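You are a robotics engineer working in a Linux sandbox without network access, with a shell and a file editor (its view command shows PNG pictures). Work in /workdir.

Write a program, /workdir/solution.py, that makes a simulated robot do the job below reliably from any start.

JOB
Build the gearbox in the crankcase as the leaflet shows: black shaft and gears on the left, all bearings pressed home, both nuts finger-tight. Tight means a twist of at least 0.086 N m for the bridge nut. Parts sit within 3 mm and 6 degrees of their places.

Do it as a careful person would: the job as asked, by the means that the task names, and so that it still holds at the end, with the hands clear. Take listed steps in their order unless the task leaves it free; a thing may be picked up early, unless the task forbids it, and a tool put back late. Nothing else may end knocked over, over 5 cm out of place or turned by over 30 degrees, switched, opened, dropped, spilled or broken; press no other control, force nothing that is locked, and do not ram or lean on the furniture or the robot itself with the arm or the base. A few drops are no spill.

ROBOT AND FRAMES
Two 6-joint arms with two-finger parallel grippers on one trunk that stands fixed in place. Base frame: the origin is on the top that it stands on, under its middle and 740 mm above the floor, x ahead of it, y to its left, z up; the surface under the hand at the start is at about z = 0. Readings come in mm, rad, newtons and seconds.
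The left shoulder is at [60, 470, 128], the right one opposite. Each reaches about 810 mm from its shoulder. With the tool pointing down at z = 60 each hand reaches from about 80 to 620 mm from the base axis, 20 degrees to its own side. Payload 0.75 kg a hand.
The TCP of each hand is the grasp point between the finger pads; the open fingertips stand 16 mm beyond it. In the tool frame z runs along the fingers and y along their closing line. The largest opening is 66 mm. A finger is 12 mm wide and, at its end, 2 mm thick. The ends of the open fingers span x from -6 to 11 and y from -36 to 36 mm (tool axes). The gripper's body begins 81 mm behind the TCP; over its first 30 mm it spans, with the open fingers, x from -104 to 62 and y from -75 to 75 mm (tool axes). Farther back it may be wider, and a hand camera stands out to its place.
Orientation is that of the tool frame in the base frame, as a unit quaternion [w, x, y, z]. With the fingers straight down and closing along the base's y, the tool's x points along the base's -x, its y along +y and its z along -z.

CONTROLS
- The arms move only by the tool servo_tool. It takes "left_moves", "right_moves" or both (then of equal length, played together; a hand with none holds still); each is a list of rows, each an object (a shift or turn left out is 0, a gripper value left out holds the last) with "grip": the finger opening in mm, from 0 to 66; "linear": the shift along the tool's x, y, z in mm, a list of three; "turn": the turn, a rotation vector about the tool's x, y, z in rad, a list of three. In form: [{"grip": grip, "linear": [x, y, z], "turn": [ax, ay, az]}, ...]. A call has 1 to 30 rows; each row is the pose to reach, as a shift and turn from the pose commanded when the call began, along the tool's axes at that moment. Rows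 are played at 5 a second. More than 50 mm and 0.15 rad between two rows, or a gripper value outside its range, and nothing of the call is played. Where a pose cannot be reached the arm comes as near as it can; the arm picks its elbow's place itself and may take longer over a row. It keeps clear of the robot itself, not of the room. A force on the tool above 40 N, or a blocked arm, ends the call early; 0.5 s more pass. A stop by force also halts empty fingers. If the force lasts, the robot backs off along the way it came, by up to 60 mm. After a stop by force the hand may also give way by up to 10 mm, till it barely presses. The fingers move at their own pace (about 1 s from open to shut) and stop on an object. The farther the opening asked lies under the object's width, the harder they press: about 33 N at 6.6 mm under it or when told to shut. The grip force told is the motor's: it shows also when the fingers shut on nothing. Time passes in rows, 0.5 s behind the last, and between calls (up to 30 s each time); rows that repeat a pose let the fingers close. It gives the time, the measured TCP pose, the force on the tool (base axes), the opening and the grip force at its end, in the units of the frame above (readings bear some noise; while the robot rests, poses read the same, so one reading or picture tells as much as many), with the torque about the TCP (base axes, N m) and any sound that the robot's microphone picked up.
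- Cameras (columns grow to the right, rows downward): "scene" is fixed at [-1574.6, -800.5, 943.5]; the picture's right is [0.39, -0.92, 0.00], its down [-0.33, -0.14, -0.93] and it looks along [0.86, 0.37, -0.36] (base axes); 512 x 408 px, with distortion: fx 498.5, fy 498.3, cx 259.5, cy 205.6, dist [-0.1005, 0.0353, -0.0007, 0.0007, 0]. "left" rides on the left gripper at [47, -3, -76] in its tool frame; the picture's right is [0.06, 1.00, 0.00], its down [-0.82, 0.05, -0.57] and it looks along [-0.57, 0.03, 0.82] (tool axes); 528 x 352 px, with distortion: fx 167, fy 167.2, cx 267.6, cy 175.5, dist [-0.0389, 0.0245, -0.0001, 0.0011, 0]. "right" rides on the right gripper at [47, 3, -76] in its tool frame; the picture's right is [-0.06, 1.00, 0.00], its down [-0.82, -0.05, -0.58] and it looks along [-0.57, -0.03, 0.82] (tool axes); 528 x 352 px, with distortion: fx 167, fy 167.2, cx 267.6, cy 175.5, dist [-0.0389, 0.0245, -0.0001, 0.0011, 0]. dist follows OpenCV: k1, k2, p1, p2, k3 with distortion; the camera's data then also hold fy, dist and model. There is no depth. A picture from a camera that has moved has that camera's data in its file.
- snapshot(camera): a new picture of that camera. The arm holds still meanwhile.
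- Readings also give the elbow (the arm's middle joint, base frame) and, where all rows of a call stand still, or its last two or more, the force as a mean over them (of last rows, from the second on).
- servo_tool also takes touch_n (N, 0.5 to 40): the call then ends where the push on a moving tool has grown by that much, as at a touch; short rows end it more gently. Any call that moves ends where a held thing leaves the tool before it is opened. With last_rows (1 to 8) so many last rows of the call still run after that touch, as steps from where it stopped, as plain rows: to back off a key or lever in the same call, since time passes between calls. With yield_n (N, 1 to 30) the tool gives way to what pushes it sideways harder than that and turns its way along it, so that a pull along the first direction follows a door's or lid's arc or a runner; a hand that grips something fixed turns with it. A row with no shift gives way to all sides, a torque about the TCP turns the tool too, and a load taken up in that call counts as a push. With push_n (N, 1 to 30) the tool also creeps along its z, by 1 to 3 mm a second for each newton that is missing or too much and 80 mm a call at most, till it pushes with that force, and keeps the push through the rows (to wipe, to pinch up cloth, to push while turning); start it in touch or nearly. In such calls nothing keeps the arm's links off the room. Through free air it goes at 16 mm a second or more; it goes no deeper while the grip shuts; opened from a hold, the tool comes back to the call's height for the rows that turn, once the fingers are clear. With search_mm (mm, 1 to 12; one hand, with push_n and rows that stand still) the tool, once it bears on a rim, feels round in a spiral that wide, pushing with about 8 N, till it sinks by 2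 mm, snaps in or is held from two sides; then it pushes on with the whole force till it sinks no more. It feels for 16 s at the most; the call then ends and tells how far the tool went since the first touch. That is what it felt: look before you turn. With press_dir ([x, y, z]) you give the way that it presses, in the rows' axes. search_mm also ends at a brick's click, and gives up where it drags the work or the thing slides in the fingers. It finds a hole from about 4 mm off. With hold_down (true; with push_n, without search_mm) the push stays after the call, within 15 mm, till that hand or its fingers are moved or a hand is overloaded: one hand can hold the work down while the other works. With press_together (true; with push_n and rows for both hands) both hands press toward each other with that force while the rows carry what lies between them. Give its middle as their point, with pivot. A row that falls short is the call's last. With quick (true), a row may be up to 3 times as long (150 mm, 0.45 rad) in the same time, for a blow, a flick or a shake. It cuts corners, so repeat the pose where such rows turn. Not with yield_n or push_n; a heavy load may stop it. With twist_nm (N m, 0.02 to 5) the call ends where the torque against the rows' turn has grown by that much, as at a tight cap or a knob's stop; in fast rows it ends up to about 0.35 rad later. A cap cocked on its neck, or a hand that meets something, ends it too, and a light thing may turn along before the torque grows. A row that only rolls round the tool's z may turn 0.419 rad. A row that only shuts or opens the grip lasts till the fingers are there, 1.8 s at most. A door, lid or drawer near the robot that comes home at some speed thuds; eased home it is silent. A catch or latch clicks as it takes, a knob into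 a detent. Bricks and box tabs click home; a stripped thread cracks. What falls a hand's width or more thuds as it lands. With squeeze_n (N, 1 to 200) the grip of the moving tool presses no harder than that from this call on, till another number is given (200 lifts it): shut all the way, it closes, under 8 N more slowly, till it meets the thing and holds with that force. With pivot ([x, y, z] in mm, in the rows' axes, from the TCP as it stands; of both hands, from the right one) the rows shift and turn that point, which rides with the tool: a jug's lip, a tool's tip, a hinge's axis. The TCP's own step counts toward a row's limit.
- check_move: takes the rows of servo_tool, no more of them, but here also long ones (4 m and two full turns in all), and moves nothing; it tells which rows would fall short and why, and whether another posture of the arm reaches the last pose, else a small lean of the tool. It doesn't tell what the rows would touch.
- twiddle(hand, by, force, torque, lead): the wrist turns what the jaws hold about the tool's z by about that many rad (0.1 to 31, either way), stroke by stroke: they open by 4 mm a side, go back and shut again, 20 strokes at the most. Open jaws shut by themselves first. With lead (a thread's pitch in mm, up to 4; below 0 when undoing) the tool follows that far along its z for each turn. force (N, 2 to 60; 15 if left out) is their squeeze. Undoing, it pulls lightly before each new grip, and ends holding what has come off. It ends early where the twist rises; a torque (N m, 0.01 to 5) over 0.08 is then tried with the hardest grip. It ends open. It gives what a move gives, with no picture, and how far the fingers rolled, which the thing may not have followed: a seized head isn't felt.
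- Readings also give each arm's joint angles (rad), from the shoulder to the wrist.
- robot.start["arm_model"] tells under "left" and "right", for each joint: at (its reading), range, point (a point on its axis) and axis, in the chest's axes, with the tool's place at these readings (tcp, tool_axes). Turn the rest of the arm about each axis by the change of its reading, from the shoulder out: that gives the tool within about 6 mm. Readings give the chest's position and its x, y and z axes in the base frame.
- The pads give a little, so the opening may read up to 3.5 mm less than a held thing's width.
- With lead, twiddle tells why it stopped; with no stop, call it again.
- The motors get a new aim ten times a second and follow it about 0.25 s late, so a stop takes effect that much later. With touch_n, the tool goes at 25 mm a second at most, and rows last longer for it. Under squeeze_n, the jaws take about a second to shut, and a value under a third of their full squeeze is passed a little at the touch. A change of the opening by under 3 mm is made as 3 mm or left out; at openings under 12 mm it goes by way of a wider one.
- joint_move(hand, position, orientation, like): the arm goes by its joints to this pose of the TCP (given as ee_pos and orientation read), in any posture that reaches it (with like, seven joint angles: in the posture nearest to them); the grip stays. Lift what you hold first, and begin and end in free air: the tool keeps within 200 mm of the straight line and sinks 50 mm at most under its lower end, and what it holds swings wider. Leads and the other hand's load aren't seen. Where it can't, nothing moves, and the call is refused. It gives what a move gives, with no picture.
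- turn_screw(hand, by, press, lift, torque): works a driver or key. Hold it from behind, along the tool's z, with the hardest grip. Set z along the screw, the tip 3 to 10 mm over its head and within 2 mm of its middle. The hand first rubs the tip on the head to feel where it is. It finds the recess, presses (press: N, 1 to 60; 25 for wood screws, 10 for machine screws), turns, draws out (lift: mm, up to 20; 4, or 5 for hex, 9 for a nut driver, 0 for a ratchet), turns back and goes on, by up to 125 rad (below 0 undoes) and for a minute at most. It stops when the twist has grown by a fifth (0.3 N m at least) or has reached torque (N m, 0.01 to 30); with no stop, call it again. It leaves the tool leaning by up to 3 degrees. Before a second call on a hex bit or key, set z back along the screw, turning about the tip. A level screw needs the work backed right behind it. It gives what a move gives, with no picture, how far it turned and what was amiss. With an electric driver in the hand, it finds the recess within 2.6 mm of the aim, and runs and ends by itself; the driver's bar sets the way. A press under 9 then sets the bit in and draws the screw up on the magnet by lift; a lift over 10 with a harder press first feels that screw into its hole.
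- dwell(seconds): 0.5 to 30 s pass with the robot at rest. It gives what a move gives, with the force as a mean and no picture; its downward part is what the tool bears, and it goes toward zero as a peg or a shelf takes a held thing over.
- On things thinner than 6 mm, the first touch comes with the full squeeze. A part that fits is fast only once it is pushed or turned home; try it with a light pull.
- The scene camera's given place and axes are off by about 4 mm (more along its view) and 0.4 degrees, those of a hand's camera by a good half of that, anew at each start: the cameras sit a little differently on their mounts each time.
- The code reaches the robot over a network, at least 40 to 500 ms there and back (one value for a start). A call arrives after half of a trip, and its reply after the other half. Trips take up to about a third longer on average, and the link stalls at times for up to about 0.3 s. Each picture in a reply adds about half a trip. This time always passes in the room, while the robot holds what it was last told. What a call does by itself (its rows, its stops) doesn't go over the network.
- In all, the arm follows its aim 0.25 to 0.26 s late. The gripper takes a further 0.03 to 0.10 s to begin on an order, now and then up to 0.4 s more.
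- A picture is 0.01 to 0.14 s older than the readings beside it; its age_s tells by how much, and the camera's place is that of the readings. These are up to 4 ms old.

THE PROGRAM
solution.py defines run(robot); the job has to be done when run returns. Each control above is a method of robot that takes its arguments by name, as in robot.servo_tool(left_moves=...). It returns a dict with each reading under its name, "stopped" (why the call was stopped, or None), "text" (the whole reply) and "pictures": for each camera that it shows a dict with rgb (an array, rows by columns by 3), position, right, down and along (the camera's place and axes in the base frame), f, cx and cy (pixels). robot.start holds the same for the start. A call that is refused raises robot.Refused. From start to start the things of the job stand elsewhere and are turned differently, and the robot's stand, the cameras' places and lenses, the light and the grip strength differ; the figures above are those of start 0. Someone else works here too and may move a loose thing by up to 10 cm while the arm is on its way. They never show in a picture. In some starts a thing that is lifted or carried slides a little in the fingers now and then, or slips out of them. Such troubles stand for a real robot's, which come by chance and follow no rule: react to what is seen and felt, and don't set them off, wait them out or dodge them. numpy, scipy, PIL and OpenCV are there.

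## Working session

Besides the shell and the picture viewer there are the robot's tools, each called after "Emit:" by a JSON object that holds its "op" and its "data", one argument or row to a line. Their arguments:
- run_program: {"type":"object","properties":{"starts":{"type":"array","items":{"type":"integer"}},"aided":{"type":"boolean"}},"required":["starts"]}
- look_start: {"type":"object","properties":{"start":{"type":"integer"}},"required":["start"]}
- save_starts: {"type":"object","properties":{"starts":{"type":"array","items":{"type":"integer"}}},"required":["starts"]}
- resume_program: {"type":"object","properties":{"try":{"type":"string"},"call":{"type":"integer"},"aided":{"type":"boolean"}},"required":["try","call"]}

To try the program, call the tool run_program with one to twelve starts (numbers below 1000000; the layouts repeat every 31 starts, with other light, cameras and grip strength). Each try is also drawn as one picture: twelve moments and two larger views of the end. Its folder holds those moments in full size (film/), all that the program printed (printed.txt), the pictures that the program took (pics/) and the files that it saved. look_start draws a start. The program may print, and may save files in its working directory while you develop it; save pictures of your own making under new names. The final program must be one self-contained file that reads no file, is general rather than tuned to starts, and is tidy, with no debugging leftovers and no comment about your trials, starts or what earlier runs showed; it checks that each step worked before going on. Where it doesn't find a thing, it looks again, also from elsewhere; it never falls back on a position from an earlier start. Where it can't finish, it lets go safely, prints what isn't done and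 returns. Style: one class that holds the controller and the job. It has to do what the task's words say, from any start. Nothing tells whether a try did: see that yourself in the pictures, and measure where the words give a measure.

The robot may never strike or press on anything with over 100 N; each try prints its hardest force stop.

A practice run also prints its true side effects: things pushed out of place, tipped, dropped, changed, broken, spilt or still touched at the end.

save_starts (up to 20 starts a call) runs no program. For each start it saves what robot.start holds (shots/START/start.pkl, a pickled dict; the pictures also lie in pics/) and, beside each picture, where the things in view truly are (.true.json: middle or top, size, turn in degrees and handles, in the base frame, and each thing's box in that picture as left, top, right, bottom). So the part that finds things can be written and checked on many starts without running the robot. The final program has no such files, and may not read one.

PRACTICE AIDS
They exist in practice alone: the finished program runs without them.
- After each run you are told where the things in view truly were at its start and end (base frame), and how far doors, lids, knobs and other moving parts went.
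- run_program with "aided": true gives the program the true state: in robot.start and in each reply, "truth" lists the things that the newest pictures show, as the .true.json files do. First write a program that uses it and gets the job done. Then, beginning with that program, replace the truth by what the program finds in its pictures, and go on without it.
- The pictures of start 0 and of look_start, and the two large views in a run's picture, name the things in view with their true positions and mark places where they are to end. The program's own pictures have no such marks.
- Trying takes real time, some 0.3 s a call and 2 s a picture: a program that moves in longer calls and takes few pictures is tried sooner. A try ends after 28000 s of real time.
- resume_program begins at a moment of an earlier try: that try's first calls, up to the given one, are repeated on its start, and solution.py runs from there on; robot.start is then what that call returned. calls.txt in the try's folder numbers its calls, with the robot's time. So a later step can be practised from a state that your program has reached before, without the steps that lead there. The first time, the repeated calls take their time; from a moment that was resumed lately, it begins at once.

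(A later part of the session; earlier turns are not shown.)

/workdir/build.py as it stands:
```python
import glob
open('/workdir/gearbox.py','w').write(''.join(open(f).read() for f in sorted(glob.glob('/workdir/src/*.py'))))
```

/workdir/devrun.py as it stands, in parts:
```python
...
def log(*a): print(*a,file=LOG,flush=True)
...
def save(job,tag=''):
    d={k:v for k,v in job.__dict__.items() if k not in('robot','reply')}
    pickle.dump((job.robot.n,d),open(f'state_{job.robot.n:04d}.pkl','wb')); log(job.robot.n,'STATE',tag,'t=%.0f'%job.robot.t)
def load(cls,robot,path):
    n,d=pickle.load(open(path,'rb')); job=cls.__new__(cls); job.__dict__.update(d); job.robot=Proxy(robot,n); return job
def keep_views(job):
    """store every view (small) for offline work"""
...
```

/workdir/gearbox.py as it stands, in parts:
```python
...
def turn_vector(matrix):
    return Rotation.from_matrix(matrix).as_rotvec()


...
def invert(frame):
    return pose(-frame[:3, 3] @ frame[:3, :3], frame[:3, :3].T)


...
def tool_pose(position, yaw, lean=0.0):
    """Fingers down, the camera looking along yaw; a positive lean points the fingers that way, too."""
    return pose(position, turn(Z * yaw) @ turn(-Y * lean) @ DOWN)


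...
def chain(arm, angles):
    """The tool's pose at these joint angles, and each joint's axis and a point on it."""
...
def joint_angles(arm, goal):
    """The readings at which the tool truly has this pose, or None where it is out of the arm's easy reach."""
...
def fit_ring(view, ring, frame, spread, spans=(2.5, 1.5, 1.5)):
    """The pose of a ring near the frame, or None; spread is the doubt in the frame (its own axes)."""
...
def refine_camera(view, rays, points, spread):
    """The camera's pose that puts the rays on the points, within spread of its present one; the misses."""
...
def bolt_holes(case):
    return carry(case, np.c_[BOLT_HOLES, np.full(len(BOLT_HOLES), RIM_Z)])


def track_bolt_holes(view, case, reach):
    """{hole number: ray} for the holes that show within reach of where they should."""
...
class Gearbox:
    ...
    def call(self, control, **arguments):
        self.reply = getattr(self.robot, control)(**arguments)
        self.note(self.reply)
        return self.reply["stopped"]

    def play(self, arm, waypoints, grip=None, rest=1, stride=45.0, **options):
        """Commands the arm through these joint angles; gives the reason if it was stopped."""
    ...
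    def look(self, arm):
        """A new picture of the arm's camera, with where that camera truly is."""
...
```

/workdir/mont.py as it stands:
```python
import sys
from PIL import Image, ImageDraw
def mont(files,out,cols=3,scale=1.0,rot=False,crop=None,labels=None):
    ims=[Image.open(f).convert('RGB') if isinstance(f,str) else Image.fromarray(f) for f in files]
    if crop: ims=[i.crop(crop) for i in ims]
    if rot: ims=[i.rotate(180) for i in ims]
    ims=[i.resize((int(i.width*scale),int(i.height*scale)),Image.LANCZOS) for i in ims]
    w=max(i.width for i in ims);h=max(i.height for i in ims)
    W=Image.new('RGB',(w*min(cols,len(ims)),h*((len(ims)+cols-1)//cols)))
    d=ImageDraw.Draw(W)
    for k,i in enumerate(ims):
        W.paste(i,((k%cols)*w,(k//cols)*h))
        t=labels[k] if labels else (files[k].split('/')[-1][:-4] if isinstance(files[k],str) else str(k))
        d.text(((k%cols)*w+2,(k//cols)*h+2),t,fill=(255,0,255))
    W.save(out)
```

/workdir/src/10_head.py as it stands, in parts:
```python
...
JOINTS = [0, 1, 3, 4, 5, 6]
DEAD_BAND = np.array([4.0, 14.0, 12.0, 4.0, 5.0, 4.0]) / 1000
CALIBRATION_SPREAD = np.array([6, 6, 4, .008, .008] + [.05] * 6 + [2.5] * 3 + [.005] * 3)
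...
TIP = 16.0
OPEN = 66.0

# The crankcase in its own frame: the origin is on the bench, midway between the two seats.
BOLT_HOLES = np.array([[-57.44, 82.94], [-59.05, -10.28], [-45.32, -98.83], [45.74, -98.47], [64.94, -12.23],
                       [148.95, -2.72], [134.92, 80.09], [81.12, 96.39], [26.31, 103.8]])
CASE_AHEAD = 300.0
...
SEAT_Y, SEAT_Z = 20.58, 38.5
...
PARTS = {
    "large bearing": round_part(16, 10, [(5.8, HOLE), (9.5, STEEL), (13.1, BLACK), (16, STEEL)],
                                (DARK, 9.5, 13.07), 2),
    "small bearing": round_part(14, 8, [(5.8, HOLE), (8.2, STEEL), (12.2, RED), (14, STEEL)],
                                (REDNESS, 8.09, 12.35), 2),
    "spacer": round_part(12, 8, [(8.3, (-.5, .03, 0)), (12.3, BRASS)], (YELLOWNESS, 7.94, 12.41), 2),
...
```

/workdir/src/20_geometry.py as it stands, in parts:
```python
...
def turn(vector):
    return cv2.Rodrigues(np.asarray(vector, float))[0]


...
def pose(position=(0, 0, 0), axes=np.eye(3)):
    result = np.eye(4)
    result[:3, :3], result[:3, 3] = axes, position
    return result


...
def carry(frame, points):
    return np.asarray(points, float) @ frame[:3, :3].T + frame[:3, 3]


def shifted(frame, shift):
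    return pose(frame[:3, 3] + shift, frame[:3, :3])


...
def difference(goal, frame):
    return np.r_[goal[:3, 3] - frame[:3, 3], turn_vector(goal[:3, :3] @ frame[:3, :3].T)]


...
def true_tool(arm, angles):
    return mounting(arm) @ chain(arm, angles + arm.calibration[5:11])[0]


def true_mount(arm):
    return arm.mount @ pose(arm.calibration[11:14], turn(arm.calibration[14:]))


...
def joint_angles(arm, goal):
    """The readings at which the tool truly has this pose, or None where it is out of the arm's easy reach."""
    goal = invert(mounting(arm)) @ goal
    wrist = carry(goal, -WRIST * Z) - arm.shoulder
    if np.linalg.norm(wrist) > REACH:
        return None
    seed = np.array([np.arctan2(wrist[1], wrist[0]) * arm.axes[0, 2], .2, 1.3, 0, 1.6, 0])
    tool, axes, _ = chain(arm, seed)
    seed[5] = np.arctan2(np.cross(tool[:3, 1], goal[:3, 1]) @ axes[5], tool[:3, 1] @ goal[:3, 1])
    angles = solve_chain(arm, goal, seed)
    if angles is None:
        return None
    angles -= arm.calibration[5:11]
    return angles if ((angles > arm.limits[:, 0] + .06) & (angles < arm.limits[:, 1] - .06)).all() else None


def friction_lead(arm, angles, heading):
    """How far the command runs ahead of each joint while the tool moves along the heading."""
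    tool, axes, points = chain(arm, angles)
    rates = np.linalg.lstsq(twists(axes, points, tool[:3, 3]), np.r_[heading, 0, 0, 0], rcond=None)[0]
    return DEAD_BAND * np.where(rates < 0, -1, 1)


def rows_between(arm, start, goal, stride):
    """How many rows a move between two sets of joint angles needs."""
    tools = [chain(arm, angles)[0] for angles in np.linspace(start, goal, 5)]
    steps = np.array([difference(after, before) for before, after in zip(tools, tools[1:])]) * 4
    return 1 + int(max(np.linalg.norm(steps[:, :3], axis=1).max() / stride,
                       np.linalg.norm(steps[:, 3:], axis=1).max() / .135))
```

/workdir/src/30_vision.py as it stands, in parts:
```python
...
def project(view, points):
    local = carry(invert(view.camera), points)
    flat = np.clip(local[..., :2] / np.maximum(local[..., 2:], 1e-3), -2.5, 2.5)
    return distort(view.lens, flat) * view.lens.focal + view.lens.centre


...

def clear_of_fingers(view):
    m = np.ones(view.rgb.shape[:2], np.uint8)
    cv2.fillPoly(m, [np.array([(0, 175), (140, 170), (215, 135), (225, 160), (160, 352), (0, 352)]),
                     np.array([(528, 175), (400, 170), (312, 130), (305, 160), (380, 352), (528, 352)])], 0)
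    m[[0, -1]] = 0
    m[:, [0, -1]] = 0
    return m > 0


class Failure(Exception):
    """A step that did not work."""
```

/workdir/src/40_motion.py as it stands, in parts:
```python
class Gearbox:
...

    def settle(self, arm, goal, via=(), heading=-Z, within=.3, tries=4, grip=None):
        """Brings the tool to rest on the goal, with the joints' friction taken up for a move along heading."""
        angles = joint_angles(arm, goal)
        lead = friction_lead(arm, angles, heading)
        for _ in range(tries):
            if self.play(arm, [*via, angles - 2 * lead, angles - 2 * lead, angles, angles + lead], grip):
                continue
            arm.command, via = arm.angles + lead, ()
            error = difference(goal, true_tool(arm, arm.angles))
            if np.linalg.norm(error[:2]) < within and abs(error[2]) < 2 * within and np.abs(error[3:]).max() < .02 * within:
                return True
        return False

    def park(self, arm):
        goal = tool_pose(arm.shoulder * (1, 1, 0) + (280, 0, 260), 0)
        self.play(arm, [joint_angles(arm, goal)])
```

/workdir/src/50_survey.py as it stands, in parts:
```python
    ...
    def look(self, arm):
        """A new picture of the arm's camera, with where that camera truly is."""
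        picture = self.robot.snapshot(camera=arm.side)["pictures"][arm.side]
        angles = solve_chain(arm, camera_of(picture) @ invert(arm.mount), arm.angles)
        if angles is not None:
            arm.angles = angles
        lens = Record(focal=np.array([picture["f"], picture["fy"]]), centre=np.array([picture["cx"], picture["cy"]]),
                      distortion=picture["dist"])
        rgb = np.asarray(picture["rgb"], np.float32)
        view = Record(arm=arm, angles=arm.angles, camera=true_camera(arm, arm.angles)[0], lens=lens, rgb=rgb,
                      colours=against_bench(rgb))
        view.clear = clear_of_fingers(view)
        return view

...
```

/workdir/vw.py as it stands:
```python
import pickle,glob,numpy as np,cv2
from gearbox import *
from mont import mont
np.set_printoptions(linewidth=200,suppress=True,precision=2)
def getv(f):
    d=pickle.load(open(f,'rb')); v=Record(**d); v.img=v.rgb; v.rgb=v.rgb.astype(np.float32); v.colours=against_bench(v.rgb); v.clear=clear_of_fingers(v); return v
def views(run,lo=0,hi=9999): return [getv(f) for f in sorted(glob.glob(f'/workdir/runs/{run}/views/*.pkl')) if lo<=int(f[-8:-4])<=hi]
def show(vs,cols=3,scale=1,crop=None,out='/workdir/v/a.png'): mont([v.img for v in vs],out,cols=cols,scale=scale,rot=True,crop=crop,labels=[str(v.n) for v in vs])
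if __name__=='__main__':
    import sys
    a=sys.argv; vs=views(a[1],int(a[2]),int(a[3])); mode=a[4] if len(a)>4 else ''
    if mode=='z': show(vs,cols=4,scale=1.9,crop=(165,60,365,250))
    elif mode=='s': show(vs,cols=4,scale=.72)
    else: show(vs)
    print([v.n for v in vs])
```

```bash
cd /workdir; cat > solution.py <<'EOF'
import sys; sys.path.insert(0,'/workdir')
from devrun import *
from gearbox import *
np.set_printoptions(precision=1)
def run(robot):
    job=load(Gearbox,robot,'/workdir/runs/008_start10/state_0068.pkl')
    L,R=job.arms
    q0=joint_angles(L,tool_pose((276,90,180),-np.pi/2)); job.play(L,[q0],rest=4)
    T0=chain(L,L.angles)[0]
    def mv(pts,**kw):
        job.call('servo_tool',left_moves=[dict(linear=[float(x) for x in p]) for p in pts],**kw); e=invert(T0)@chain(L,L.angles)[0]; return np.r_[e[:3,3],turn_vector(e[:3,:3])*1000].round(1)
    log('zero'); [log(mv([(0,0,0)])) for k in range(3)]
    log('A slow'); [log(mv([np.array([-8,-8,-20])*f for f in (1,1,1,.8,.6,.45,.3,.2,.1,.05,0,0)])) for k in range(5)]
    log('A fast'); [log(mv([np.array([-8,-8,-20])*f for f in (1,1,1,0,0)])) for k in range(4)]
    mv([(0,4,0)]); log('y .5'); [log(mv([(0,.5,0)])) for k in range(12)]
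    mv([(4,0,0)]); log('x .5'); [log(mv([(.5,0,0)])) for k in range(12)]
    mv([(0,0,12)]); log('z 1'); [log(mv([(0,0,1)])) for k in range(10)]
EOF
```

```text
(no output)
```

Emit:
{"op": "resume_program", "data": {
  "try": "008_start10",
  "call": 68
}}

```text
start 10: the program ran to its end; ended at 237 s after 50 calls; force stops 0; side effects: none; picture: runs/012_start10/film.png
truly, at the start (base frame, mm): main shaft middle [354.0, 311.0, 42.0], turned 119.0 degrees; output shaft middle [412.0, 221.0, 56.0], turned -92.0 degrees; white ringed silver gear middle [219.0, -167.0, 6.0], turned -88.0 degrees; red ringed black gear middle [204.0, 312.0, 6.0], turned 91.0 degrees; red ringed silver gear middle [401.0, -78.0, 6.0], turned -102.0 degrees; yellow ringed black gear middle [131.0, 308.0, 6.0], turned 60.0 degrees; yellow ringed silver gear middle [86.0, -167.0, 6.0], turned -108.0 degrees; blue ringed black gear middle [135.0, 206.0, 6.0], turned -47.0 degrees; blue ringed silver gear middle [147.0, -255.0, 6.0], turned -17.0 degrees; brass spacer middle [420.0, 367.0, 4.0], turned 89.0 degrees; brass spacer middle [208.0, 503.0, 4.0], turned 165.0 degrees; bearing bridge middle [541.0, -202.0, 5.0], turned 165.0 degrees; front sprocket middle [368.0, -415.0, 6.0], turned -142.0 degrees; large bearing middle [345.0, 212.0, 5.0], turned -71.0 degrees; large bearing middle [256.0, 221.0, 5.0], turned 83.0 degrees; small bearing middle [292.0, 371.0, 4.0], turned -73.0 degrees
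truly, at the end (base frame, mm): main shaft middle [354.0, 311.0, 42.0], turned 119.0 degrees; output shaft middle [412.0, 221.0, 56.0], turned -92.0 degrees; white ringed silver gear middle [219.0, -167.0, 6.0], turned -88.0 degrees; red ringed black gear middle [204.0, 312.0, 6.0], turned 91.0 degrees; red ringed silver gear middle [401.0, -78.0, 6.0], turned -102.0 degrees; yellow ringed black gear middle [131.0, 308.0, 6.0], turned 60.0 degrees; yellow ringed silver gear middle [86.0, -167.0, 6.0], turned -108.0 degrees; blue ringed black gear middle [135.0, 206.0, 6.0], turned -47.0 degrees; blue ringed silver gear middle [147.0, -255.0, 6.0], turned -17.0 degrees; brass spacer middle [420.0, 367.0, 4.0], turned 89.0 degrees; brass spacer middle [208.0, 503.0, 4.0], turned 165.0 degrees; bearing bridge middle [541.0, -202.0, 5.0], turned 165.0 degrees; front sprocket middle [368.0, -415.0, 6.0], turned -142.0 degrees; large bearing middle [345.0, 212.0, 5.0], turned -71.0 degrees; large bearing middle [256.0, 221.0, 5.0], turned 83.0 degrees; small bearing middle [292.0, 371.0, 4.0], turned -73.0 degrees
```

```bash
cd /workdir; cat runs/012_start10/log.txt
```

```text
zero
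[-0.1  0.  -0.1  0.  -0.  -0. ]
[-0.2  0.1 -0.1 -0.   0.  -0. ]
[-0.3  0.2 -0.2 -0.   0.  -0. ]
A slow
[-2.5 -0.1 -0.4 -5.6 -5.7  2.8]
[-1.6  0.3  3.3 -1.4 -1.5  4.2]
[-2.4  0.4  1.9 -2.8 -2.9  4.2]
[-1.7 -0.   3.1 -1.3 -1.5  4.2]
[-2.2 -0.5  2.5 -1.3 -1.5  4.2]
A fast
[-1.8  0.   2.3 -1.4  1.4  1.5]
[-1.8 -0.6  2.  -1.4  1.4  1.5]
[-2.3  1.2  1.5 -2.8 -2.8  1.4]
[-0.7 -0.1  3.8 -1.4  4.2  1.5]
y .5
[1.  3.5 4.  0.1 2.8 4.3]
[0.9 3.6 3.8 0.1 2.8 4.3]
[1.  4.1 3.7 0.1 2.7 4.3]
[0.9 4.3 3.6 0.1 2.7 4.3]
[ 0.5  4.9  3.  -4.2  1.3  4.3]
[ 0.4  5.6  2.8 -2.8 -0.1  4.3]
[-0.1  6.4  2.4 -2.8 -0.1  4.3]
[-0.4  6.9  2.2 -2.8 -0.1  4.3]
[ 0.1  7.2  3.  -2.8 -0.1  4.3]
[-0.1  7.6  2.8 -2.8 -0.1  4.3]
[-0.3  7.9  3.2 -2.8 -0.1  4.3]
[-0.1  9.2  3.1 -2.8 -0.1  4.3]
x .5
[ 2.2 10.9  5.4  1.5  7.   4.4]
[ 2.3 10.9  5.5  1.5  7.   4.4]
[ 3.  10.3  6.5  0.1  8.4  4.4]
[ 3.6 10.1  7.8  1.5  9.8  4.4]
[ 3.7 10.1  7.8  1.5  9.8  4.4]
[ 4.   9.9  8.7  2.9 11.2  4.5]
[ 4.4  9.7  9.1  4.3 12.6  4.5]
[ 4.9 10.2  9.4  4.3 12.6  4.5]
[ 6.1 10.5 10.2  4.3 12.6  4.5]
[ 6.3 10.5 10.   4.3 12.6  4.5]
[ 6.4 10.5  9.9  4.3 12.6  4.5]
[ 6.5 10.5  9.8  4.3 12.6  4.5]
z 1
[ 7.2 10.8 19.8  2.9  8.4  4.4]
[ 7.3 10.7 20.1  2.9  8.4  4.4]
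[ 7.3 10.8 20.9  2.9  5.6  4.3]
[ 7.3 10.7 21.8  1.5  7.   4.4]
[ 7.7 10.3 23.   2.9  5.6  4.3]
[ 7.9 10.1 24.2  2.9  5.6  4.3]
[ 7.7 10.3 24.3  1.5  4.2  4.3]
[ 7.7 10.3 25.5  1.5  4.2  4.3]
[ 8.  10.3 26.3  1.5  4.2  4.3]
[ 8.1 10.1 27.2  1.5  4.2  4.3]
```

```bash
cd /workdir; python3 - <<'EOF'
p='/workdir/src/40_motion.py';s=open(p).read()
a=s.index('    def settle(');b=s.index('    def park(')
s=s[:a]+'''    def steer(self, arm, goal, via=(), stride=45.0, **options):
        """One move to the goal in free air, each joint being commanded past it by its friction."""
        angles = joint_angles(arm, goal)
        before = via[-1] if len(via) else arm.angles
        ahead = angles - before
        lead = np.where(np.abs(ahead) > STILL, np.sign(ahead) * DEAD_BAND, arm.command - arm.angles)
        stopped = self.play(arm, [*via, angles + lead], stride=stride, **options)
        if not stopped:
            moved = arm.angles - before
            arm.command = arm.angles + np.where(np.abs(moved) > 3 * STILL, np.sign(moved) * DEAD_BAND,
                                                np.clip(arm.command - arm.angles, -DEAD_BAND, DEAD_BAND))
        return stopped

    def settle(self, arm, goal, within=.5, tries=6):
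        """Steers till the tool rests on the goal; its height may be off by twice as much."""
        for _ in range(tries):
            error = difference(goal, true_tool(arm, arm.angles))
            if np.linalg.norm(error[:2]) < within and abs(error[2]) < 2 * within and np.abs(error[3:]).max() < .012 * within:
                return True
            self.steer(arm, goal)
        return False

'''+s[b:]
open(p,'w').write(s)
p='/workdir/src/10_head.py';s=open(p).read()
s=s.replace("DEAD_BAND = np.array([4.0, 14.0, 12.0, 4.0, 5.0, 4.0]) / 1000","DEAD_BAND = np.array([3.0, 10.0, 5.5, 1.3, 2.0, 2.0]) / 1000\nSTILL = np.array([.4, .5, .5, 1.0, 1.0, 1.5]) / 1000")
open(p,'w').write(s)
p='/workdir/src/20_geometry.py';s=open(p).read()
a=s.index('def friction_lead(');b=s.index('def rows_between(')
open(p,'w').write(s[:a]+s[b:])
EOF
python3 build.py
cat > solution.py <<'EOF'
import sys; sys.path.insert(0,'/workdir')
from devrun import *
from gearbox import *
np.set_printoptions(precision=1)
def run(robot):
    job=load(Gearbox,robot,'/workdir/runs/008_start10/state_0068.pkl')
    L,R=job.arms
    def err(a,goal):
        e=difference(goal,true_tool(a,a.angles)); return np.r_[e[:3],e[3:]*1000]
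    for a,p,yaw in ((L,(276,70,175),-1.3),(L,(270,300,60),-.5),(L,(330,470,50),.3),(R,(300,-80,170),1.3),(R,(300,-300,60),.3)):
        p=np.array(p,float); goal=tool_pose(p,yaw)
        job.steer(a,tool_pose((p[0],p[1],190),yaw)); log(p)
        for dz in (0,0,0,0,0,0,-4,-8,-12,-25,-25,-25):
            g=shifted(goal,Z*dz); job.steer(a,g); log('  ',dz,err(a,g),(joint_angles(a,g)-a.angles)*1000)
        job.steer(a,tool_pose((p[0],p[1],190),yaw))
        if p[1]==470: job.park(L)
    # self-collision map
    for r in (110,130,150,170,190,210):
      for az in (-2.0,-1.2,0):
        row=''
        for lean in (0,-.2,-.4):
          for dy in (0,.8,1.57,2.4,2.9):
            g=tool_pose((60+r*np.cos(az),-470-r*np.sin(az),18),-az,lean)@pose(axes=turn(Z*dy))
            q=joint_angles(R,g)
            if q is None: row+='?'; continue
            q1=joint_angles(R,shifted(g,120*Z)); 
            o=invert(chain(R,R.command)[0]); rows=[]
            for qq in (R.command+(q1-R.command)*.5,q1,q):
                st=o@chain(R,qq)[0]; rows.append(dict(linear=st[:3,3].tolist(),turn=turn_vector(st[:3,:3]).tolist()))
            t=job.robot.check_move(right_moves=rows)
            row+='x' if 'short' in t['text'] else '.'
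          row+=' '
        log(r,az,row)
    log({k:v for k,v in t.items()})
EOF
```

```text
(no output)
```

Emit:
{"op": "resume_program", "data": {
  "try": "008_start10",
  "call": 68
}}

```text
start 10: the program ran to its end; ended at 352 s after 341 calls; force stops 0; side effects: none; picture: runs/013_start10/film.png
truly, at the start (base frame, mm): main shaft middle [354.0, 311.0, 42.0], turned 119.0 degrees; output shaft middle [412.0, 221.0, 56.0], turned -92.0 degrees; white ringed silver gear middle [219.0, -167.0, 6.0], turned -88.0 degrees; red ringed black gear middle [204.0, 312.0, 6.0], turned 91.0 degrees; red ringed silver gear middle [401.0, -78.0, 6.0], turned -102.0 degrees; yellow ringed black gear middle [131.0, 308.0, 6.0], turned 60.0 degrees; yellow ringed silver gear middle [86.0, -167.0, 6.0], turned -108.0 degrees; blue ringed black gear middle [135.0, 206.0, 6.0], turned -47.0 degrees; blue ringed silver gear middle [147.0, -255.0, 6.0], turned -17.0 degrees; brass spacer middle [420.0, 367.0, 4.0], turned 89.0 degrees; brass spacer middle [208.0, 503.0, 4.0], turned 165.0 degrees; bearing bridge middle [541.0, -202.0, 5.0], turned 165.0 degrees; front sprocket middle [368.0, -415.0, 6.0], turned -142.0 degrees; large bearing middle [345.0, 212.0, 5.0], turned -71.0 degrees; large bearing middle [256.0, 221.0, 5.0], turned 83.0 degrees; small bearing middle [292.0, 371.0, 4.0], turned -73.0 degrees
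truly, at the end (base frame, mm): main shaft middle [354.0, 311.0, 42.0], turned 119.0 degrees; output shaft middle [412.0, 221.0, 56.0], turned -92.0 degrees; white ringed silver gear middle [219.0, -167.0, 6.0], turned -88.0 degrees; red ringed black gear middle [204.0, 312.0, 6.0], turned 91.0 degrees; red ringed silver gear middle [401.0, -78.0, 6.0], turned -102.0 degrees; yellow ringed black gear middle [131.0, 308.0, 6.0], turned 60.0 degrees; yellow ringed silver gear middle [86.0, -167.0, 6.0], turned -108.0 degrees; blue ringed black gear middle [135.0, 206.0, 6.0], turned -47.0 degrees; blue ringed silver gear middle [147.0, -255.0, 6.0], turned -17.0 degrees; brass spacer middle [420.0, 367.0, 4.0], turned 89.0 degrees; brass spacer middle [208.0, 503.0, 4.0], turned 165.0 degrees; bearing bridge middle [541.0, -202.0, 5.0], turned 165.0 degrees; front sprocket middle [368.0, -415.0, 6.0], turned -142.0 degrees; large bearing middle [345.0, 212.0, 5.0], turned -71.0 degrees; large bearing middle [256.0, 221.0, 5.0], turned 83.0 degrees; small bearing middle [292.0, 371.0, 4.0], turned -73.0 degrees
```

```bash
cd /workdir; cat runs/013_start10/log.txt; grep -A3 'check_move' runs/013_start10/texts.txt | grep -v '^###\|^--\|^$' | cut -c1-330 | awk 'NR%40==1'
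```

```text
[276.  70. 175.]
   0 [-1.7 -0.8  2.6 -7.6 -0.4 -3.1] [ 2.6 -6.2  0.7  3.3 -1.4 -0.6]
   0 [ 0.2  0.2  1.2  1.2 -1.9  1.3] [ 0.3 -0.3 -3.4 -2.2  3.8  1.8]
   0 [ 0.1  0.1 -0.9  1.2 -1.9  1.5] [ 0.8  0.1  3.  -2.3 -3.   2.4]
   0 [ 0.3 -0.   0.9  3.5  1.4  1.3] [-0.4  3.2 -7.9 -0.5  8.4  0.9]
   0 [-0.7 -0.8  0.7  1.9  2.6 -3.1] [ 1.7  3.4 -7.5  1.4  7.  -1.5]
   0 [-0.   0.1 -1.1  1.9  2.6 -0.2] [-0.6  2.   0.7  1.4  0.2 -0.9]
   -4 [ 0.1  0.   0.1 -0.5 -0.6 -0.5] [-0.1 -0.5  0.5 -0.3 -0.8 -0.6]
   -8 [ 0.  -0.6 -0.  -0.5 -0.6 -0.8] [ 0.7  1.4 -2.  -0.3 -0.1 -0.1]
   -12 [ 0.2  0.2 -1.6 -1.   2.2  1.8] [-1.5  0.4  4.8  2.4 -5.  -0. ]
   -25 [-0.4  0.2  0.6 -2.2  0.7  0.7] [-0.2 -2.9  2.5  1.7 -1.3  0.3]
   -25 [-0.2 -0.1  2.4 -0.1 -3.3 -2.2] [ 1.8 -2.3 -4.7 -2.9  5.3  0. ]
   -25 [ 0.3 -0.6 -0.2 -3.3 -0.9  0.7] [-0.3  0.2  0.3  0.8 -3.9  0.4]
[270. 300.  60.]
   0 [  2.5  -1.    1.4   2.1 -12.1  -0.1] [  3.7  -0.2  -5.5 -11.3  -2.4  10.3]
   0 [ 0.2 -0.3  1.  -1.7  1.2 -2.8] [-1.4 -1.2 -2.7  2.5  3.8 -5.6]
   0 [-0.3  0.2 -1.3  1.5  4.5  8.1] [-1.1  4.6  0.1  2.1 -0.2  5.8]
   0 [-0.  -0.1  0.7 -0.4 -3.2 -2.6] [ 1.7 -3.3  0.6 -2.2 -0.   0.3]
   0 [ 0.6  0.5 -0.5 -2.1 -0.7 -0.2] [-3.6  0.6  1.5  1.4 -4.  -4.6]
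   0 [-1.   0.1 -0.3  1.   2.6 -0.2] [ 1.4 -0.1  1.3  1.1  1.5  0.5]
   -4 [ 0.4  0.9  0.7 -2.5 -0.5 -3. ] [-4.4 -3.6  1.2  1.9  0.4 -8.5]
   -8 [-0.5 -0.1 -0.1  3.8 -4.1  9.5] [ 5.4 -1.5  1.9 -6.9 -1.3 19. ]
   -12 [-0.6 -0.2 -0.1 -0.5 -0.9 -3.5] [ 2.  -1.2  2.  -0.2 -1.7 -1.4]
   -25 [0.6 0.2 1.1 1.9 5.2 1.7] [-3.6  1.2 -6.3  2.4 10.4 -3.4]
   -25 [-0.2 -0.7  0.7 -5.9 -3.3  3.7] [ 0.6 -4.7  2.4  3.2 -4.1  2.3]
   -25 [-0.2  0.5 -2.1  5.4  0.1 -4.2] [ 2.1  6.1  2.1 -5.4 -4.6  1.3]
[330. 470.  50.]
   0 [-6.6  0.3 -4.9  2.9 10.4 -4. ] [  1.3  -2.3  23.2  -3.5 -10.5  -0.6]
   0 [-0.5  0.2 -0.2  0.5 10.  -2.2] [-0.4  4.9 -4.7 -0.5  9.7 -2.3]
   0 [ 1.1  0.1  1.5  1.  -4.2 -2.2] [ 0.5 -2.9 -3.2 -1.3  2.  -0.9]
   0 [ 0.1  0.6 -1.3 -2.1  1.4  1.9] [-3.8  4.   0.9  2.7 -3.6 -3.5]
   0 [ 0.3  0.4  1.4 -3.6 -2.9  3.7] [-4.  -4.2 -1.   4.4  2.3 -3. ]
   0 [-1.   0.  -1.1  1.8  4.1 -2. ] [ 1.2  1.9  2.4 -2.1 -0.2  0.4]
   -4 [-0.5  0.2 -0.   0.6 -2.1  3.6] [-0.2 -2.8  3.4 -0.7 -2.7  3.8]
   -8 [-0.5  0.2 -0.9  2.5 -1.7  3.4] [ 1.2 -0.1  4.2 -3.2 -5.8  6.6]
   -12 [ 0.   1.3  0.6  1.9 -1.8  5. ] [-3.3 -2.4  0.4 -2.6  0.2  3.4]
   -25 [ 0.   0.8 -0.6  0.3  2.1 -1.9] [-2.7  2.9 -0.8 -0.3 -0.1 -4.4]
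   -25 [-0.6 -0.4  0.3 -0.3  6.1 -2. ] [ 1.3  0.7 -2.4  0.6  7.7 -1.1]
   -25 [-3.5 -0.1 -1.6  0.7  2.2  4.2] [ 1.1 -4.3 12.7 -0.9 -6.2  5.9]
[300. -80. 170.]
   0 [-1.1  1.4  3.2 12.6 -1.8  0.7] [ 1.4 -7.2  0.4  5.1 -4.8  0.3]
   0 [ 1.   0.1 -0.4 -7.   1.1  3.9] [-0.7  7.1 -9.8 -2.7  9.2 -4.4]
   0 [ 0.8  0.4 -2.1 -1.4  0.3  1.9] [-0.9  4.2  0.5 -0.5 -3.3 -2.8]
   0 [-1.4 -0.4 -0.2 -3.7  3.7  0.9] [1.6 0.  0.7 1.2 4.4 0.7]
   0 [ 0.5 -0.2  0.1  1.9  2.8 -6.5] [-2.6  0.  -0.2  3.3  0.1  3.7]
   0 [ 0.1  0.2  0.5  2.6 -1.6 -2. ] [-0.1 -1.6  0.9 -0.  -2.4  1.9]
   -4 [-0.5 -0.1 -1.5 -0.3 -1.2  2.3] [ 1.2 -1.3  6.9 -1.2 -6.  -1. ]
   -8 [ 0.3  0.8  2.   1.4 -0.   0.3] [-0.   1.5 -9.2  0.7  6.5 -0.3]
   -12 [ 1.1 -0.3 -1.4 -1.4  0.3  0.4] [-2.1  2.5  0.7 -0.5 -1.9 -2.4]
   -25 [-0.5 -0.5 -0.2 -1.3  0.6 -1. ] [ 0.5 -1.2  2.5 -0.2  0.1  1.5]
   -25 [-0.   0.8  1.   2.7 -1.4 -0.9] [ 0.8 -0.4 -2.7  0.2  0.   1.7]
   -25 [ 0.1  0.8  0.9  1.5  0.2 -0.9] [ 0.3  1.1 -4.9  0.9  2.6  1.1]
[ 300. -300.   60.]
   0 [-1.6 -1.1  0.1 -0.8 -0.9  2.8] [ 1.  -6.   7.  -1.4 -1.2 -1. ]
   0 [ 0.4 -0.9 -0.4 -3.8  6.6 -3.4] [-3.8  4.9 -4.2  0.9  6.9 -1. ]
   0 [ 0.6  1.   1.7  6.  -6.  -5.4] [ 0.6 -5.2 -0.6  1.8 -2.6  5.1]
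   0 [-1.  -0.7 -0.5 -0.9 -1.1  8.7] [ 1.  -2.7  5.4 -1.7 -3.1 -6.7]
   0 [-1.2 -0.1 -1.6 -1.8  7.  -3.6] [0.3 4.2 1.3 3.2 1.2 2.1]
   0 [ 1.3  0.5  0.9  1.2 -0.7 -1.4] [-1.5  1.5 -5.4  0.7  2.6 -0.5]
   -4 [ 1.5  0.5  1.6  8.1 -8.   3.1] [-3.1 -5.6  0.2  2.3 -5.8 -7.5]
   -8 [-2.5  0.6 -1.8 -4.6  3.3  1.5] [ 7.6  2.1  4.9 -2.3 -1.7  7.4]
   -12 [ 0.2  0.5 -0.6 -2.3  1.4  2. ] [ 1.8  4.  -2.5 -1.4  0.9  0.6]
   -25 [-0.1 -0.2  0.9 -1.3 -0.2  5.4] [ 0.5 -2.4 -0.8 -1.6  3.8 -3.9]
   -25 [ 0.2 -0.4  0.1  2.5  0.2 -3. ] [-2.7 -1.3  1.1  2.8 -1.1 -1.5]
   -25 [-0.3 -0.7 -0.3 -3.8  3.6  1.3] [-0.7  1.6 -1.  -1.4  4.5 -1.1]
110 -2.0 xxxxx xxxxx xxxxx 
110 -1.2 xxxxx xxxxx xxxxx 
110 0 xxxxx xxxxx xxxxx 
130 -2.0 xxxxx xxxxx xxxxx 
130 -1.2 xxxxx .xxx. .xxx. 
130 0 xxxxx xxxxx xxxxx 
150 -2.0 .xxx. .xxx. .xxx. 
150 -1.2 .xxx. .xx.. .xx.. 
150 0 .xxxx .xxxx .xx.x 
170 -2.0 .xxx. ..... ..... 
170 -1.2 .xx.. ..... ..... 
170 0 .xxxx ....x ....x 
190 -2.0 ..... ..... ..... 
190 -1.2 ..... ..... ..... 
190 0 ....x ....x ....x 
210 -2.0 ..... ..... ..... 
210 -1.2 ..... ..... ..... 
210 0 ....x ....x ....x 
{'stopped': None, 'text': 'right hand would fall short: row 2, 3 (row 2: joint 6 at its end (1 is at the shoulder); short by 6.0 mm and 0.279 rad; another posture of the arm reaches the last pose)', 'right hand would fall short': 'row 2, 3 (row 2: joint 6 at its end (1 is at the shoulder); short by 6.0 mm and 0.279 rad; another posture of the arm reaches the last pose)', 'pictures': {}}
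 right hand would fall short: row 3 (row 3: the arm would meet the robot's body; short by 86.0 mm and 0.017 rad; no clear posture reaches the last pose from here)
 right hand would fall short: row 3 (row 3: the arm would meet the robot's body; short by 77.0 mm and 0.0 rad; no clear posture reaches the last pose from here)
 right hand would fall short: row 3 (row 3: the arm would meet the robot's body; short by 78.0 mm and 0.0 rad; no clear posture reaches the last pose from here; it does with the tool turned by [-0.175, 0.192, 0.035] rad about the base axes)
 every row is in reach
 every row is in reach
 every row is in reach
 every row is in reach
```

```bash
cd /workdir
sed -i 's/arm.limits\[:, 0\] + .06) & (angles < arm.limits\[:, 1\] - .06)/arm.limits[:, 0] + .14) \& (angles < arm.limits[:, 1] - .14)/' src/20_geometry.py
python3 - <<'EOF'
p='/workdir/src/30_vision.py';s=open(p).read()
a=s.index('def clear_of_fingers(');b=s.index('class Failure')
s=s[:a]+'''def fingers(width):
    """The corners of the two fingers in the tool's frame."""
    one = FINGER + Y * width / 2
    return np.array([one, one * (1, -1, 1)])


def clear_of_fingers(view):
    mask = np.ones(view.rgb.shape[:2], np.uint8)
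    tool = view.camera @ invert(true_mount(view.arm))
    for corners in fingers(view.width):
        for section in (corners[:8], corners[4:12], corners[8:]):
            hull = cv2.convexHull(project(view, carry(tool, section)).astype(np.float32))
            cv2.fillConvexPoly(mask, np.rint(hull).astype(np.int32), 0)
    mask[[0, -1]] = mask[:, [0, -1]] = 0
    return cv2.erode(mask, np.ones((5, 5), np.uint8)) > 0


'''+s[b:]
open(p,'w').write(s)
p='/workdir/src/10_head.py';s=open(p).read()
s=s.replace("OPEN = 66.0\n",'''OPEN = 66.0
FINGER = np.array([(x, y, z) for z, xs, ys in ((16, (-4, 9), (0, 2.5)), (0, (-10, 15), (1, 9)),
                                               (-45, (-29, 32), (4, 28)), (-75, (-22, 22), (4, 28)))
                   for x in xs for y in ys], float)
''')
open(p,'w').write(s)
p='/workdir/src/50_survey.py';s=open(p).read()
s=s.replace("view = Record(arm=arm, angles=arm.angles,","view = Record(arm=arm, angles=arm.angles, width=arm.width,")
open(p,'w').write(s)
EOF
python3 build.py
cat > t1.py <<'EOF'
from vw import *
vs=views('009_start10',70,76)+views('008_start14',80,82)+views('008_start14',48,48)
for v in vs:
    c,_=cv2.findContours(v.clear.astype(np.uint8),cv2.RETR_LIST,cv2.CHAIN_APPROX_NONE); v.img=cv2.drawContours(v.img.copy(),c,-1,(255,255,0),1)
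show(vs[:6])
EOF
python3 t1.py
```

```text
(no output)
```

View /workdir/v/a.png

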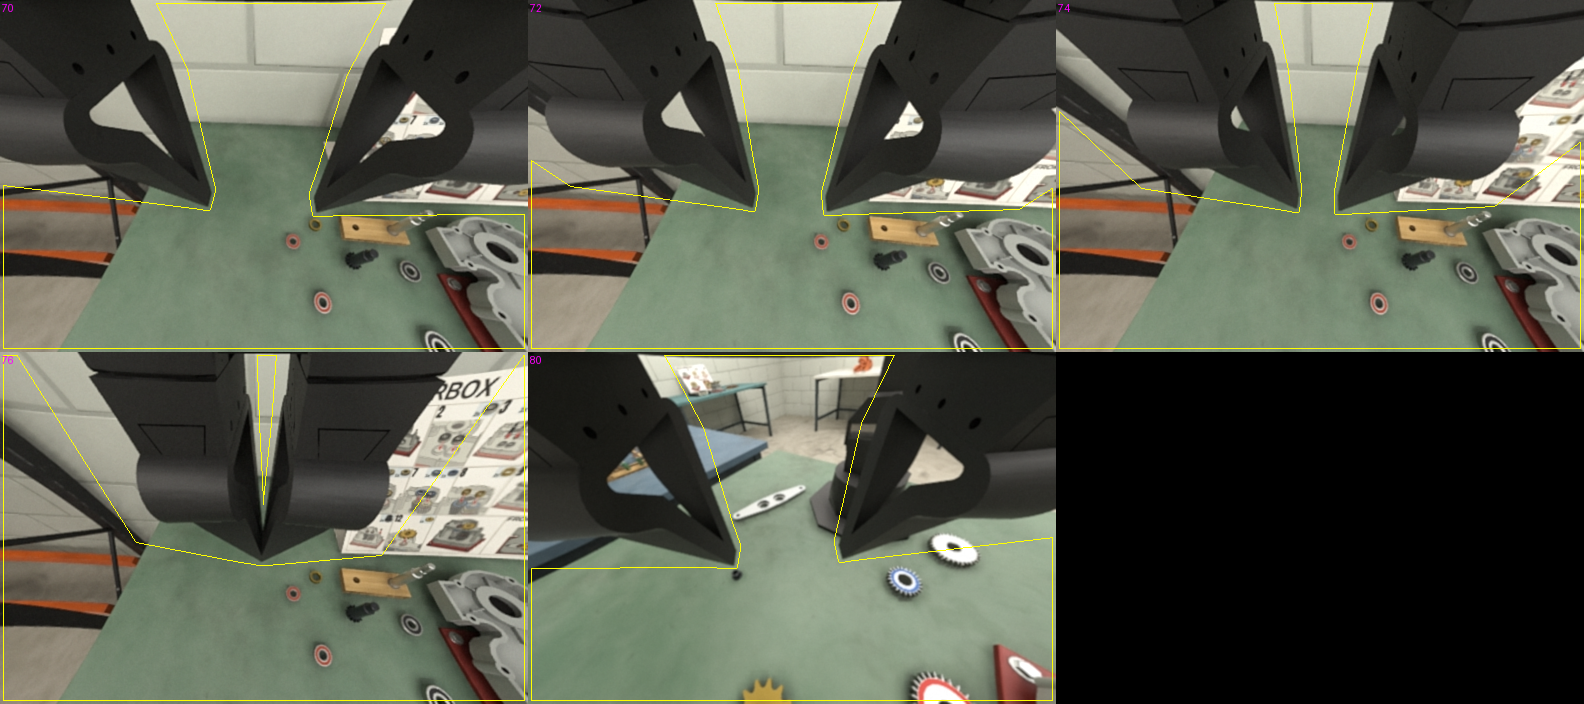

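```bash
cd /workdir; python3 - <<'EOF'
p='/workdir/src/10_head.py';s=open(p).read()
a=s.index('FINGER = ');b=s.index('# The crankcase in')
s=s[:a]+'''FINGER = np.array([(x, y, z) for z, xs, ys in ((16, (-3, 9), (0, 2.5)), (0, (-9, 13), (1.5, 8)),
                                               (-47, (-27, 27), (7, 26)), (-75, (-21, 21), (7, 26)))
                   for x in xs for y in ys], float)

'''+s[b:]
open(p,'w').write(s)
EOF
python3 build.py
cat > ex.py <<'EOF'
"""experiment helpers"""
from devrun import *
from gearbox import *
def T(a): return true_tool(a,a.angles)
def truth(job,name):
    return [(t['centre'],t.get('tilt_deg',t.get('tilt')),t['foot_top_z']) for t in (job.robot.truth or []) if name in t['name']]
def grip_pose(centre,yaw,depth,lean=0):
    # pad centre on the part's axis, tips `depth` below the centre
    return tool_pose(centre,yaw,lean)@pose((-3,0,depth-TIP))
def pick(job,a,part,yaw,depth,opening,squeeze=None):
    k=PARTS[part.name]
    job.steer(a,tool_pose(np.r_[part.top[:2],170],yaw),grip=opening)
    job.steer(a,grip_pose(part.top+Z*30,yaw,0),rest=2)
    v=job.look(a); top=part.top
    if k.ring:
        r=fit_ring(v,k.ring,pose(part.top),[3,3,.1,.002,.002]); log('located',part.name,r[:3,3],r[:3,3]-part.top); top=r[:3,3]
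    job.settle(a,grip_pose(top+Z*4,yaw,0),within=1); ok=job.settle(a,grip_pose(top,yaw,depth),within=.4)
    log('at grip',ok,difference(grip_pose(top,yaw,depth),T(a))[:3])
    job.play(a,[],grip=0,rest=3,**({'squeeze_n':squeeze} if squeeze else {})); log('closed',a.width,job.reply[a.side+'_grasp_force'],difference(grip_pose(top,yaw,depth),T(a))[:3])
    held=invert(T(a))@pose(top)
    job.steer(a,shifted(T(a),40*Z),stride=15,rest=2); v=job.look(a); log('lifted',a.width,a.force)
    if k.ring:
        r=fit_ring(v,k.ring,T(a)@held,[2,2,2,.05,.05]); h2=invert(T(a))@r; log('held',held[:3,3],h2[:3,3],np.degrees(turn_vector(held[:3,:3].T@h2[:3,:3]))); held=h2
    a.held=held
    job.steer(a,shifted(T(a),(175-T(a)[2,3])*Z))
def fix(job,a):
    v=job.look(a); rays=track_bolt_holes(v,job.case,4)
    if len(rays)<2: log('fix none'); return np.eye(4),v
    cam,miss=refine_camera(v,np.array(list(rays.values())),bolt_holes(job.case)[list(rays)],[1,1,1,.003,.003,.003])
    C=cam@invert(v.camera); log('fix',list(rays),miss,carry(C,T(a)[:3,3])-T(a)[:3,3],np.degrees(turn_vector(C[:3,:3])))
    return C,v
def upright(a,top,yaw):
    """tool pose that holds the part upright with its top centre at top"""
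    base=tool_pose((0,0,0),yaw); ax=(base@a.held)[:3,2]
    base=pose(axes=turn(np.cross(ax,Z)))@base
    return shifted(base,top-(base@a.held)[:3,3])
def last(job): return ' | '.join(l for l in job.reply['text'].split('\n') if not l.startswith(('t:','left_','right_','chest','head',' t:')) and 'joints allow' not in l)
EOF
cat > solution.py <<'EOF'
import sys; sys.path.insert(0,'/workdir')
from ex import *
def run(robot):
    job=load(Gearbox,robot,'/workdir/runs/008_start10/state_0068.pkl'); keep_views(job)
    L,R=job.arms
    for part,side,off in zip([p for p in job.parts if p.name=='large bearing'],(-1,1),(0,1.5)):
        pick(job,L,part,-.9,4.5,48)
        seat=carry(job.case,(0,side*SEAT_Y,SEAT_Z)); yaw=-np.pi/2+.25
        job.steer(L,upright(L,seat+Z*115,yaw)); job.steer(L,upright(L,seat+Z*25,yaw),rest=2)
        C,v=fix(job,L); r=fit_ring(v,PARTS[part.name].ring,T(L)@L.held,[2,2,2,.05,.05]); log('held again',(invert(T(L))@r)[:3,3],np.degrees(r[:2,2]))
        goal=invert(C)@upright(L,seat+Z*13+X*off,yaw); log('settle',job.settle(L,goal,within=.4)); job.look(L)
        where=lambda:(C@T(L)@L.held)[:3,3]-seat
        log('above',where())
        job.steer(L,shifted(goal,-22*Z),stride=3,touch_n=4); log('touch',where(),L.force,L.width); job.look(L)
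        job.play(L,[],rest=3,push_n=10,search_mm=3); log('search',where(),L.force,L.width,last(job)); job.look(L)
        save(job,'in')
        job.play(L,[],rest=8,push_n=20); log('push',where(),L.force,L.width,last(job)); job.look(L)
        job.play(L,[],grip=40,rest=3); log('open',where(),L.force); L.command=L.angles.copy()
        job.steer(L,shifted(goal,12*Z),grip=40); job.look(L); log(truth(job,'large'))
        job.play(L,[],grip=20); job.settle(L,invert(C)@grip_pose(seat+Z*9,yaw,0))
        job.steer(L,shifted(T(L),-20*Z),stride=3,touch_n=4); tip=lambda:carry(C@T(L),(3,0,16))-seat; log('touch',tip(),L.force)
        for f in (10,20,30):
            job.play(L,[],rest=10,push_n=f); log('press',f,tip(),L.force,last(job))
        L.command=L.angles.copy(); job.steer(L,shifted(T(L),25*Z),grip=50,rest=2); log('up',tip()); job.look(L); log(truth(job,'large'))
        job.steer(L,shifted(T(L),100*Z)); save(job)
EOF
```

```text
(no output)
```

Emit:
{"op": "resume_program", "data": {
  "try": "008_start10",
  "call": 68,
  "aided": true
}}

```text
start 10: the program ran to its end; ended at 311 s after 84 calls; force stops 0; side effects: none; picture: runs/014_start10/film.png
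truly, at the start (base frame, mm): main shaft middle [354.0, 311.0, 42.0], turned 119.0 degrees; output shaft middle [412.0, 221.0, 56.0], turned -92.0 degrees; white ringed silver gear middle [219.0, -167.0, 6.0], turned -88.0 degrees; red ringed black gear middle [204.0, 312.0, 6.0], turned 91.0 degrees; red ringed silver gear middle [401.0, -78.0, 6.0], turned -102.0 degrees; yellow ringed black gear middle [131.0, 308.0, 6.0], turned 60.0 degrees; yellow ringed silver gear middle [86.0, -167.0, 6.0], turned -108.0 degrees; blue ringed black gear middle [135.0, 206.0, 6.0], turned -47.0 degrees; blue ringed silver gear middle [147.0, -255.0, 6.0], turned -17.0 degrees; brass spacer middle [420.0, 367.0, 4.0], turned 89.0 degrees; brass spacer middle [208.0, 503.0, 4.0], turned 165.0 degrees; bearing bridge middle [541.0, -202.0, 5.0], turned 165.0 degrees; front sprocket middle [368.0, -415.0, 6.0], turned -142.0 degrees; large bearing middle [345.0, 212.0, 5.0], turned -71.0 degrees; large bearing middle [256.0, 221.0, 5.0], turned 83.0 degrees; small bearing middle [292.0, 371.0, 4.0], turned -73.0 degrees
truly, at the end (base frame, mm): main shaft middle [354.0, 311.0, 42.0], turned 119.0 degrees; output shaft middle [412.0, 220.0, 56.0], turned -90.0 degrees; white ringed silver gear middle [219.0, -167.0, 6.0], turned -88.0 degrees; red ringed black gear middle [204.0, 312.0, 6.0], turned 91.0 degrees; red ringed silver gear middle [401.0, -78.0, 6.0], turned -102.0 degrees; yellow ringed black gear middle [131.0, 308.0, 6.0], turned 60.0 degrees; yellow ringed silver gear middle [86.0, -167.0, 6.0], turned -108.0 degrees; blue ringed black gear middle [135.0, 206.0, 6.0], turned -47.0 degrees; blue ringed silver gear middle [147.0, -255.0, 6.0], turned -17.0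 degrees; brass spacer middle [420.0, 367.0, 4.0], turned 89.0 degrees; brass spacer middle [208.0, 503.0, 4.0], turned 165.0 degrees; bearing bridge middle [541.0, -202.0, 5.0], turned 165.0 degrees; front sprocket middle [368.0, -415.0, 6.0], turned -142.0 degrees; large bearing middle [278.0, 25.0, 42.0], turned -99.0 degrees; large bearing middle [276.0, 71.0, 35.0], turned 57.0 degrees; small bearing middle [292.0, 371.0, 4.0], turned -73.0 degrees
```

```bash
cd /workdir; cut -c1-420 runs/014_start10/log.txt; python3 vw.py 014_start10 0 999 z
```

```text
located large bearing [342.31 217.16  10.05] [ 0.58 -0.31  0.05]
at grip True [0.19 0.08 0.07]
closed 30.6 32.9 [ 0.6  -0.1   0.05]
lifted 30.6 [ 0.  -0.8 -4.9]
held [ 2.53  0.44 11.45] [ 3.33 -0.34 10.32] [-0.69 -0.01 -0.  ]
fix [1, 3, 4, 5] [0.09 0.12 0.04 0.07] [ 0.12  0.2  -0.1 ] [ 0.    0.07 -0.01]
held again [ 3.34 -0.33 10.31] [ 0.53 -0.11]
settle False
above [ 0.91 -0.25 13.34]
91 STOPPED servo_tool stopped in row 9 (left hand): the force on the tool changed by as much as was asked; the commanded pose now lies on the row's line, as far along as the tool got
touch [ 1.94 -4.36 10.46] [-0.5  1.8 -1.9] 30.6
search [ 0.25 -0.63  6.43] [ 0.3 -3.6 12.3] 30.8 the left tool went since the first touch: [-1.3, 3.7, -3.7]
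94 STATE in t=219
push [ 0.27 -1.16  6.5 ] [-1.8  2.9 20.7] 30.6 
open [ 4.92 -0.19  6.65] [-0.6  1.6 18.7]
[([276.0, 29.0, 40.0], 19, [28.0, 51.0]), ([256.0, 221.0, 5.0], 0, [0.0, 10.0])]
105 STOPPED servo_tool stopped in row 5 (left hand): the force on the tool changed by as much as was asked; the commanded pose now lies on the row's line, as far along as the tool got
touch [-0.49  1.53  4.37] [-2.5  6.5 -0.8]
press 10 [ 0.25 -0.59  2.89] [-0.5  2.5 13.5] 
press 20 [ 0.71 -1.64  0.89] [-4.4  8.7 19.4] 
press 30 [ 1.11 -3.29  0.67] [-4.5 11.3 30.6] 
up [-0.75 -2.03  4.68]
[([278.0, 25.0, 42.0], 22, [29.0, 55.0]), ([256.0, 221.0, 5.0], 0, [0.0, 10.0])]
111 STATE  t=247
located large bearing [252.84 223.57  10.04] [ 0.36 -0.38  0.04]
at grip False [-1.05  1.18 -0.74]
closed 30.4 32.9 [-1.37  1.67 -1.22]
lifted 30.4 [ 0.8 -0.2 -3.9]
held [ 5.25  0.   12.68] [ 5.57 -0.3  11.22] [-0.16 -0.21 -0.  ]
fix [3, 6, 7] [0.01 0.12 0.14] [-0.21 -0.06 -0.13] [ 0.01 -0.05  0.06]
held again [ 5.58 -0.31 11.2 ] [-0.31 -0.08]
settle True
above [ 1.8  -0.34 12.55]
134 STOPPED servo_tool stopped in row 5 (left hand): the force on the tool changed by as much as was asked; the commanded pose now lies on the row's line, as far along as the tool got
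touch [ 1.27 -0.56 10.57] [-0.8 -0.4 -0.8] 30.4
136 STOPPED servo_tool stopped in row 4 (left hand): it sank and bears again, or is held from two sides; the commanded pose is now the measured one
search [-0.56  0.25  5.54] [ 2.  -3.1  5.5] 30.4 the left tool went since the first touch: [-2.1, 1.2, -4.9] | stopped in row 4 (left hand): it sank and bears again, or is held from two sides; the commanded pose is now the measured one
137 STATE in t=285
push [-0.6   0.25  5.33] [-5.4  9.9 20.8] 30.4 
open [3.71 0.42 5.29] [-1.2  8.1 19.9]
[([278.0, 25.0, 42.0], 22, [29.0, 55.0]), ([276.0, 70.0, 36.0], 0, [31.0, 41.0])]
146 STOPPED servo_tool stopped in row 8 (left hand): the force on the tool changed by as much as was asked; the commanded pose now lies on the row's line, as far along as the tool got
touch [ 1.26 -0.4   3.55] [ 1.  -0.7  2.5]
press 10 [ 1.53 -0.73  3.45] [-2.9  6.  11.1] 
press 20 [ 3.01 -3.18  2.79] [-3.8  8.3 20.8] heard: snap
press 30 [ 3.03 -3.33  2.66] [-5.8 10.2 33.2] 
up [4.53 0.09 6.03]
[([278.0, 25.0, 42.0], 22, [29.0, 55.0]), ([276.0, 71.0, 35.0], 0, [30.0, 40.0])]
152 STATE  t=311
[71, 79, 83, 90, 92, 94, 96, 99, 110, 114, 124, 128, 133, 135, 137, 139, 142, 151]
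```

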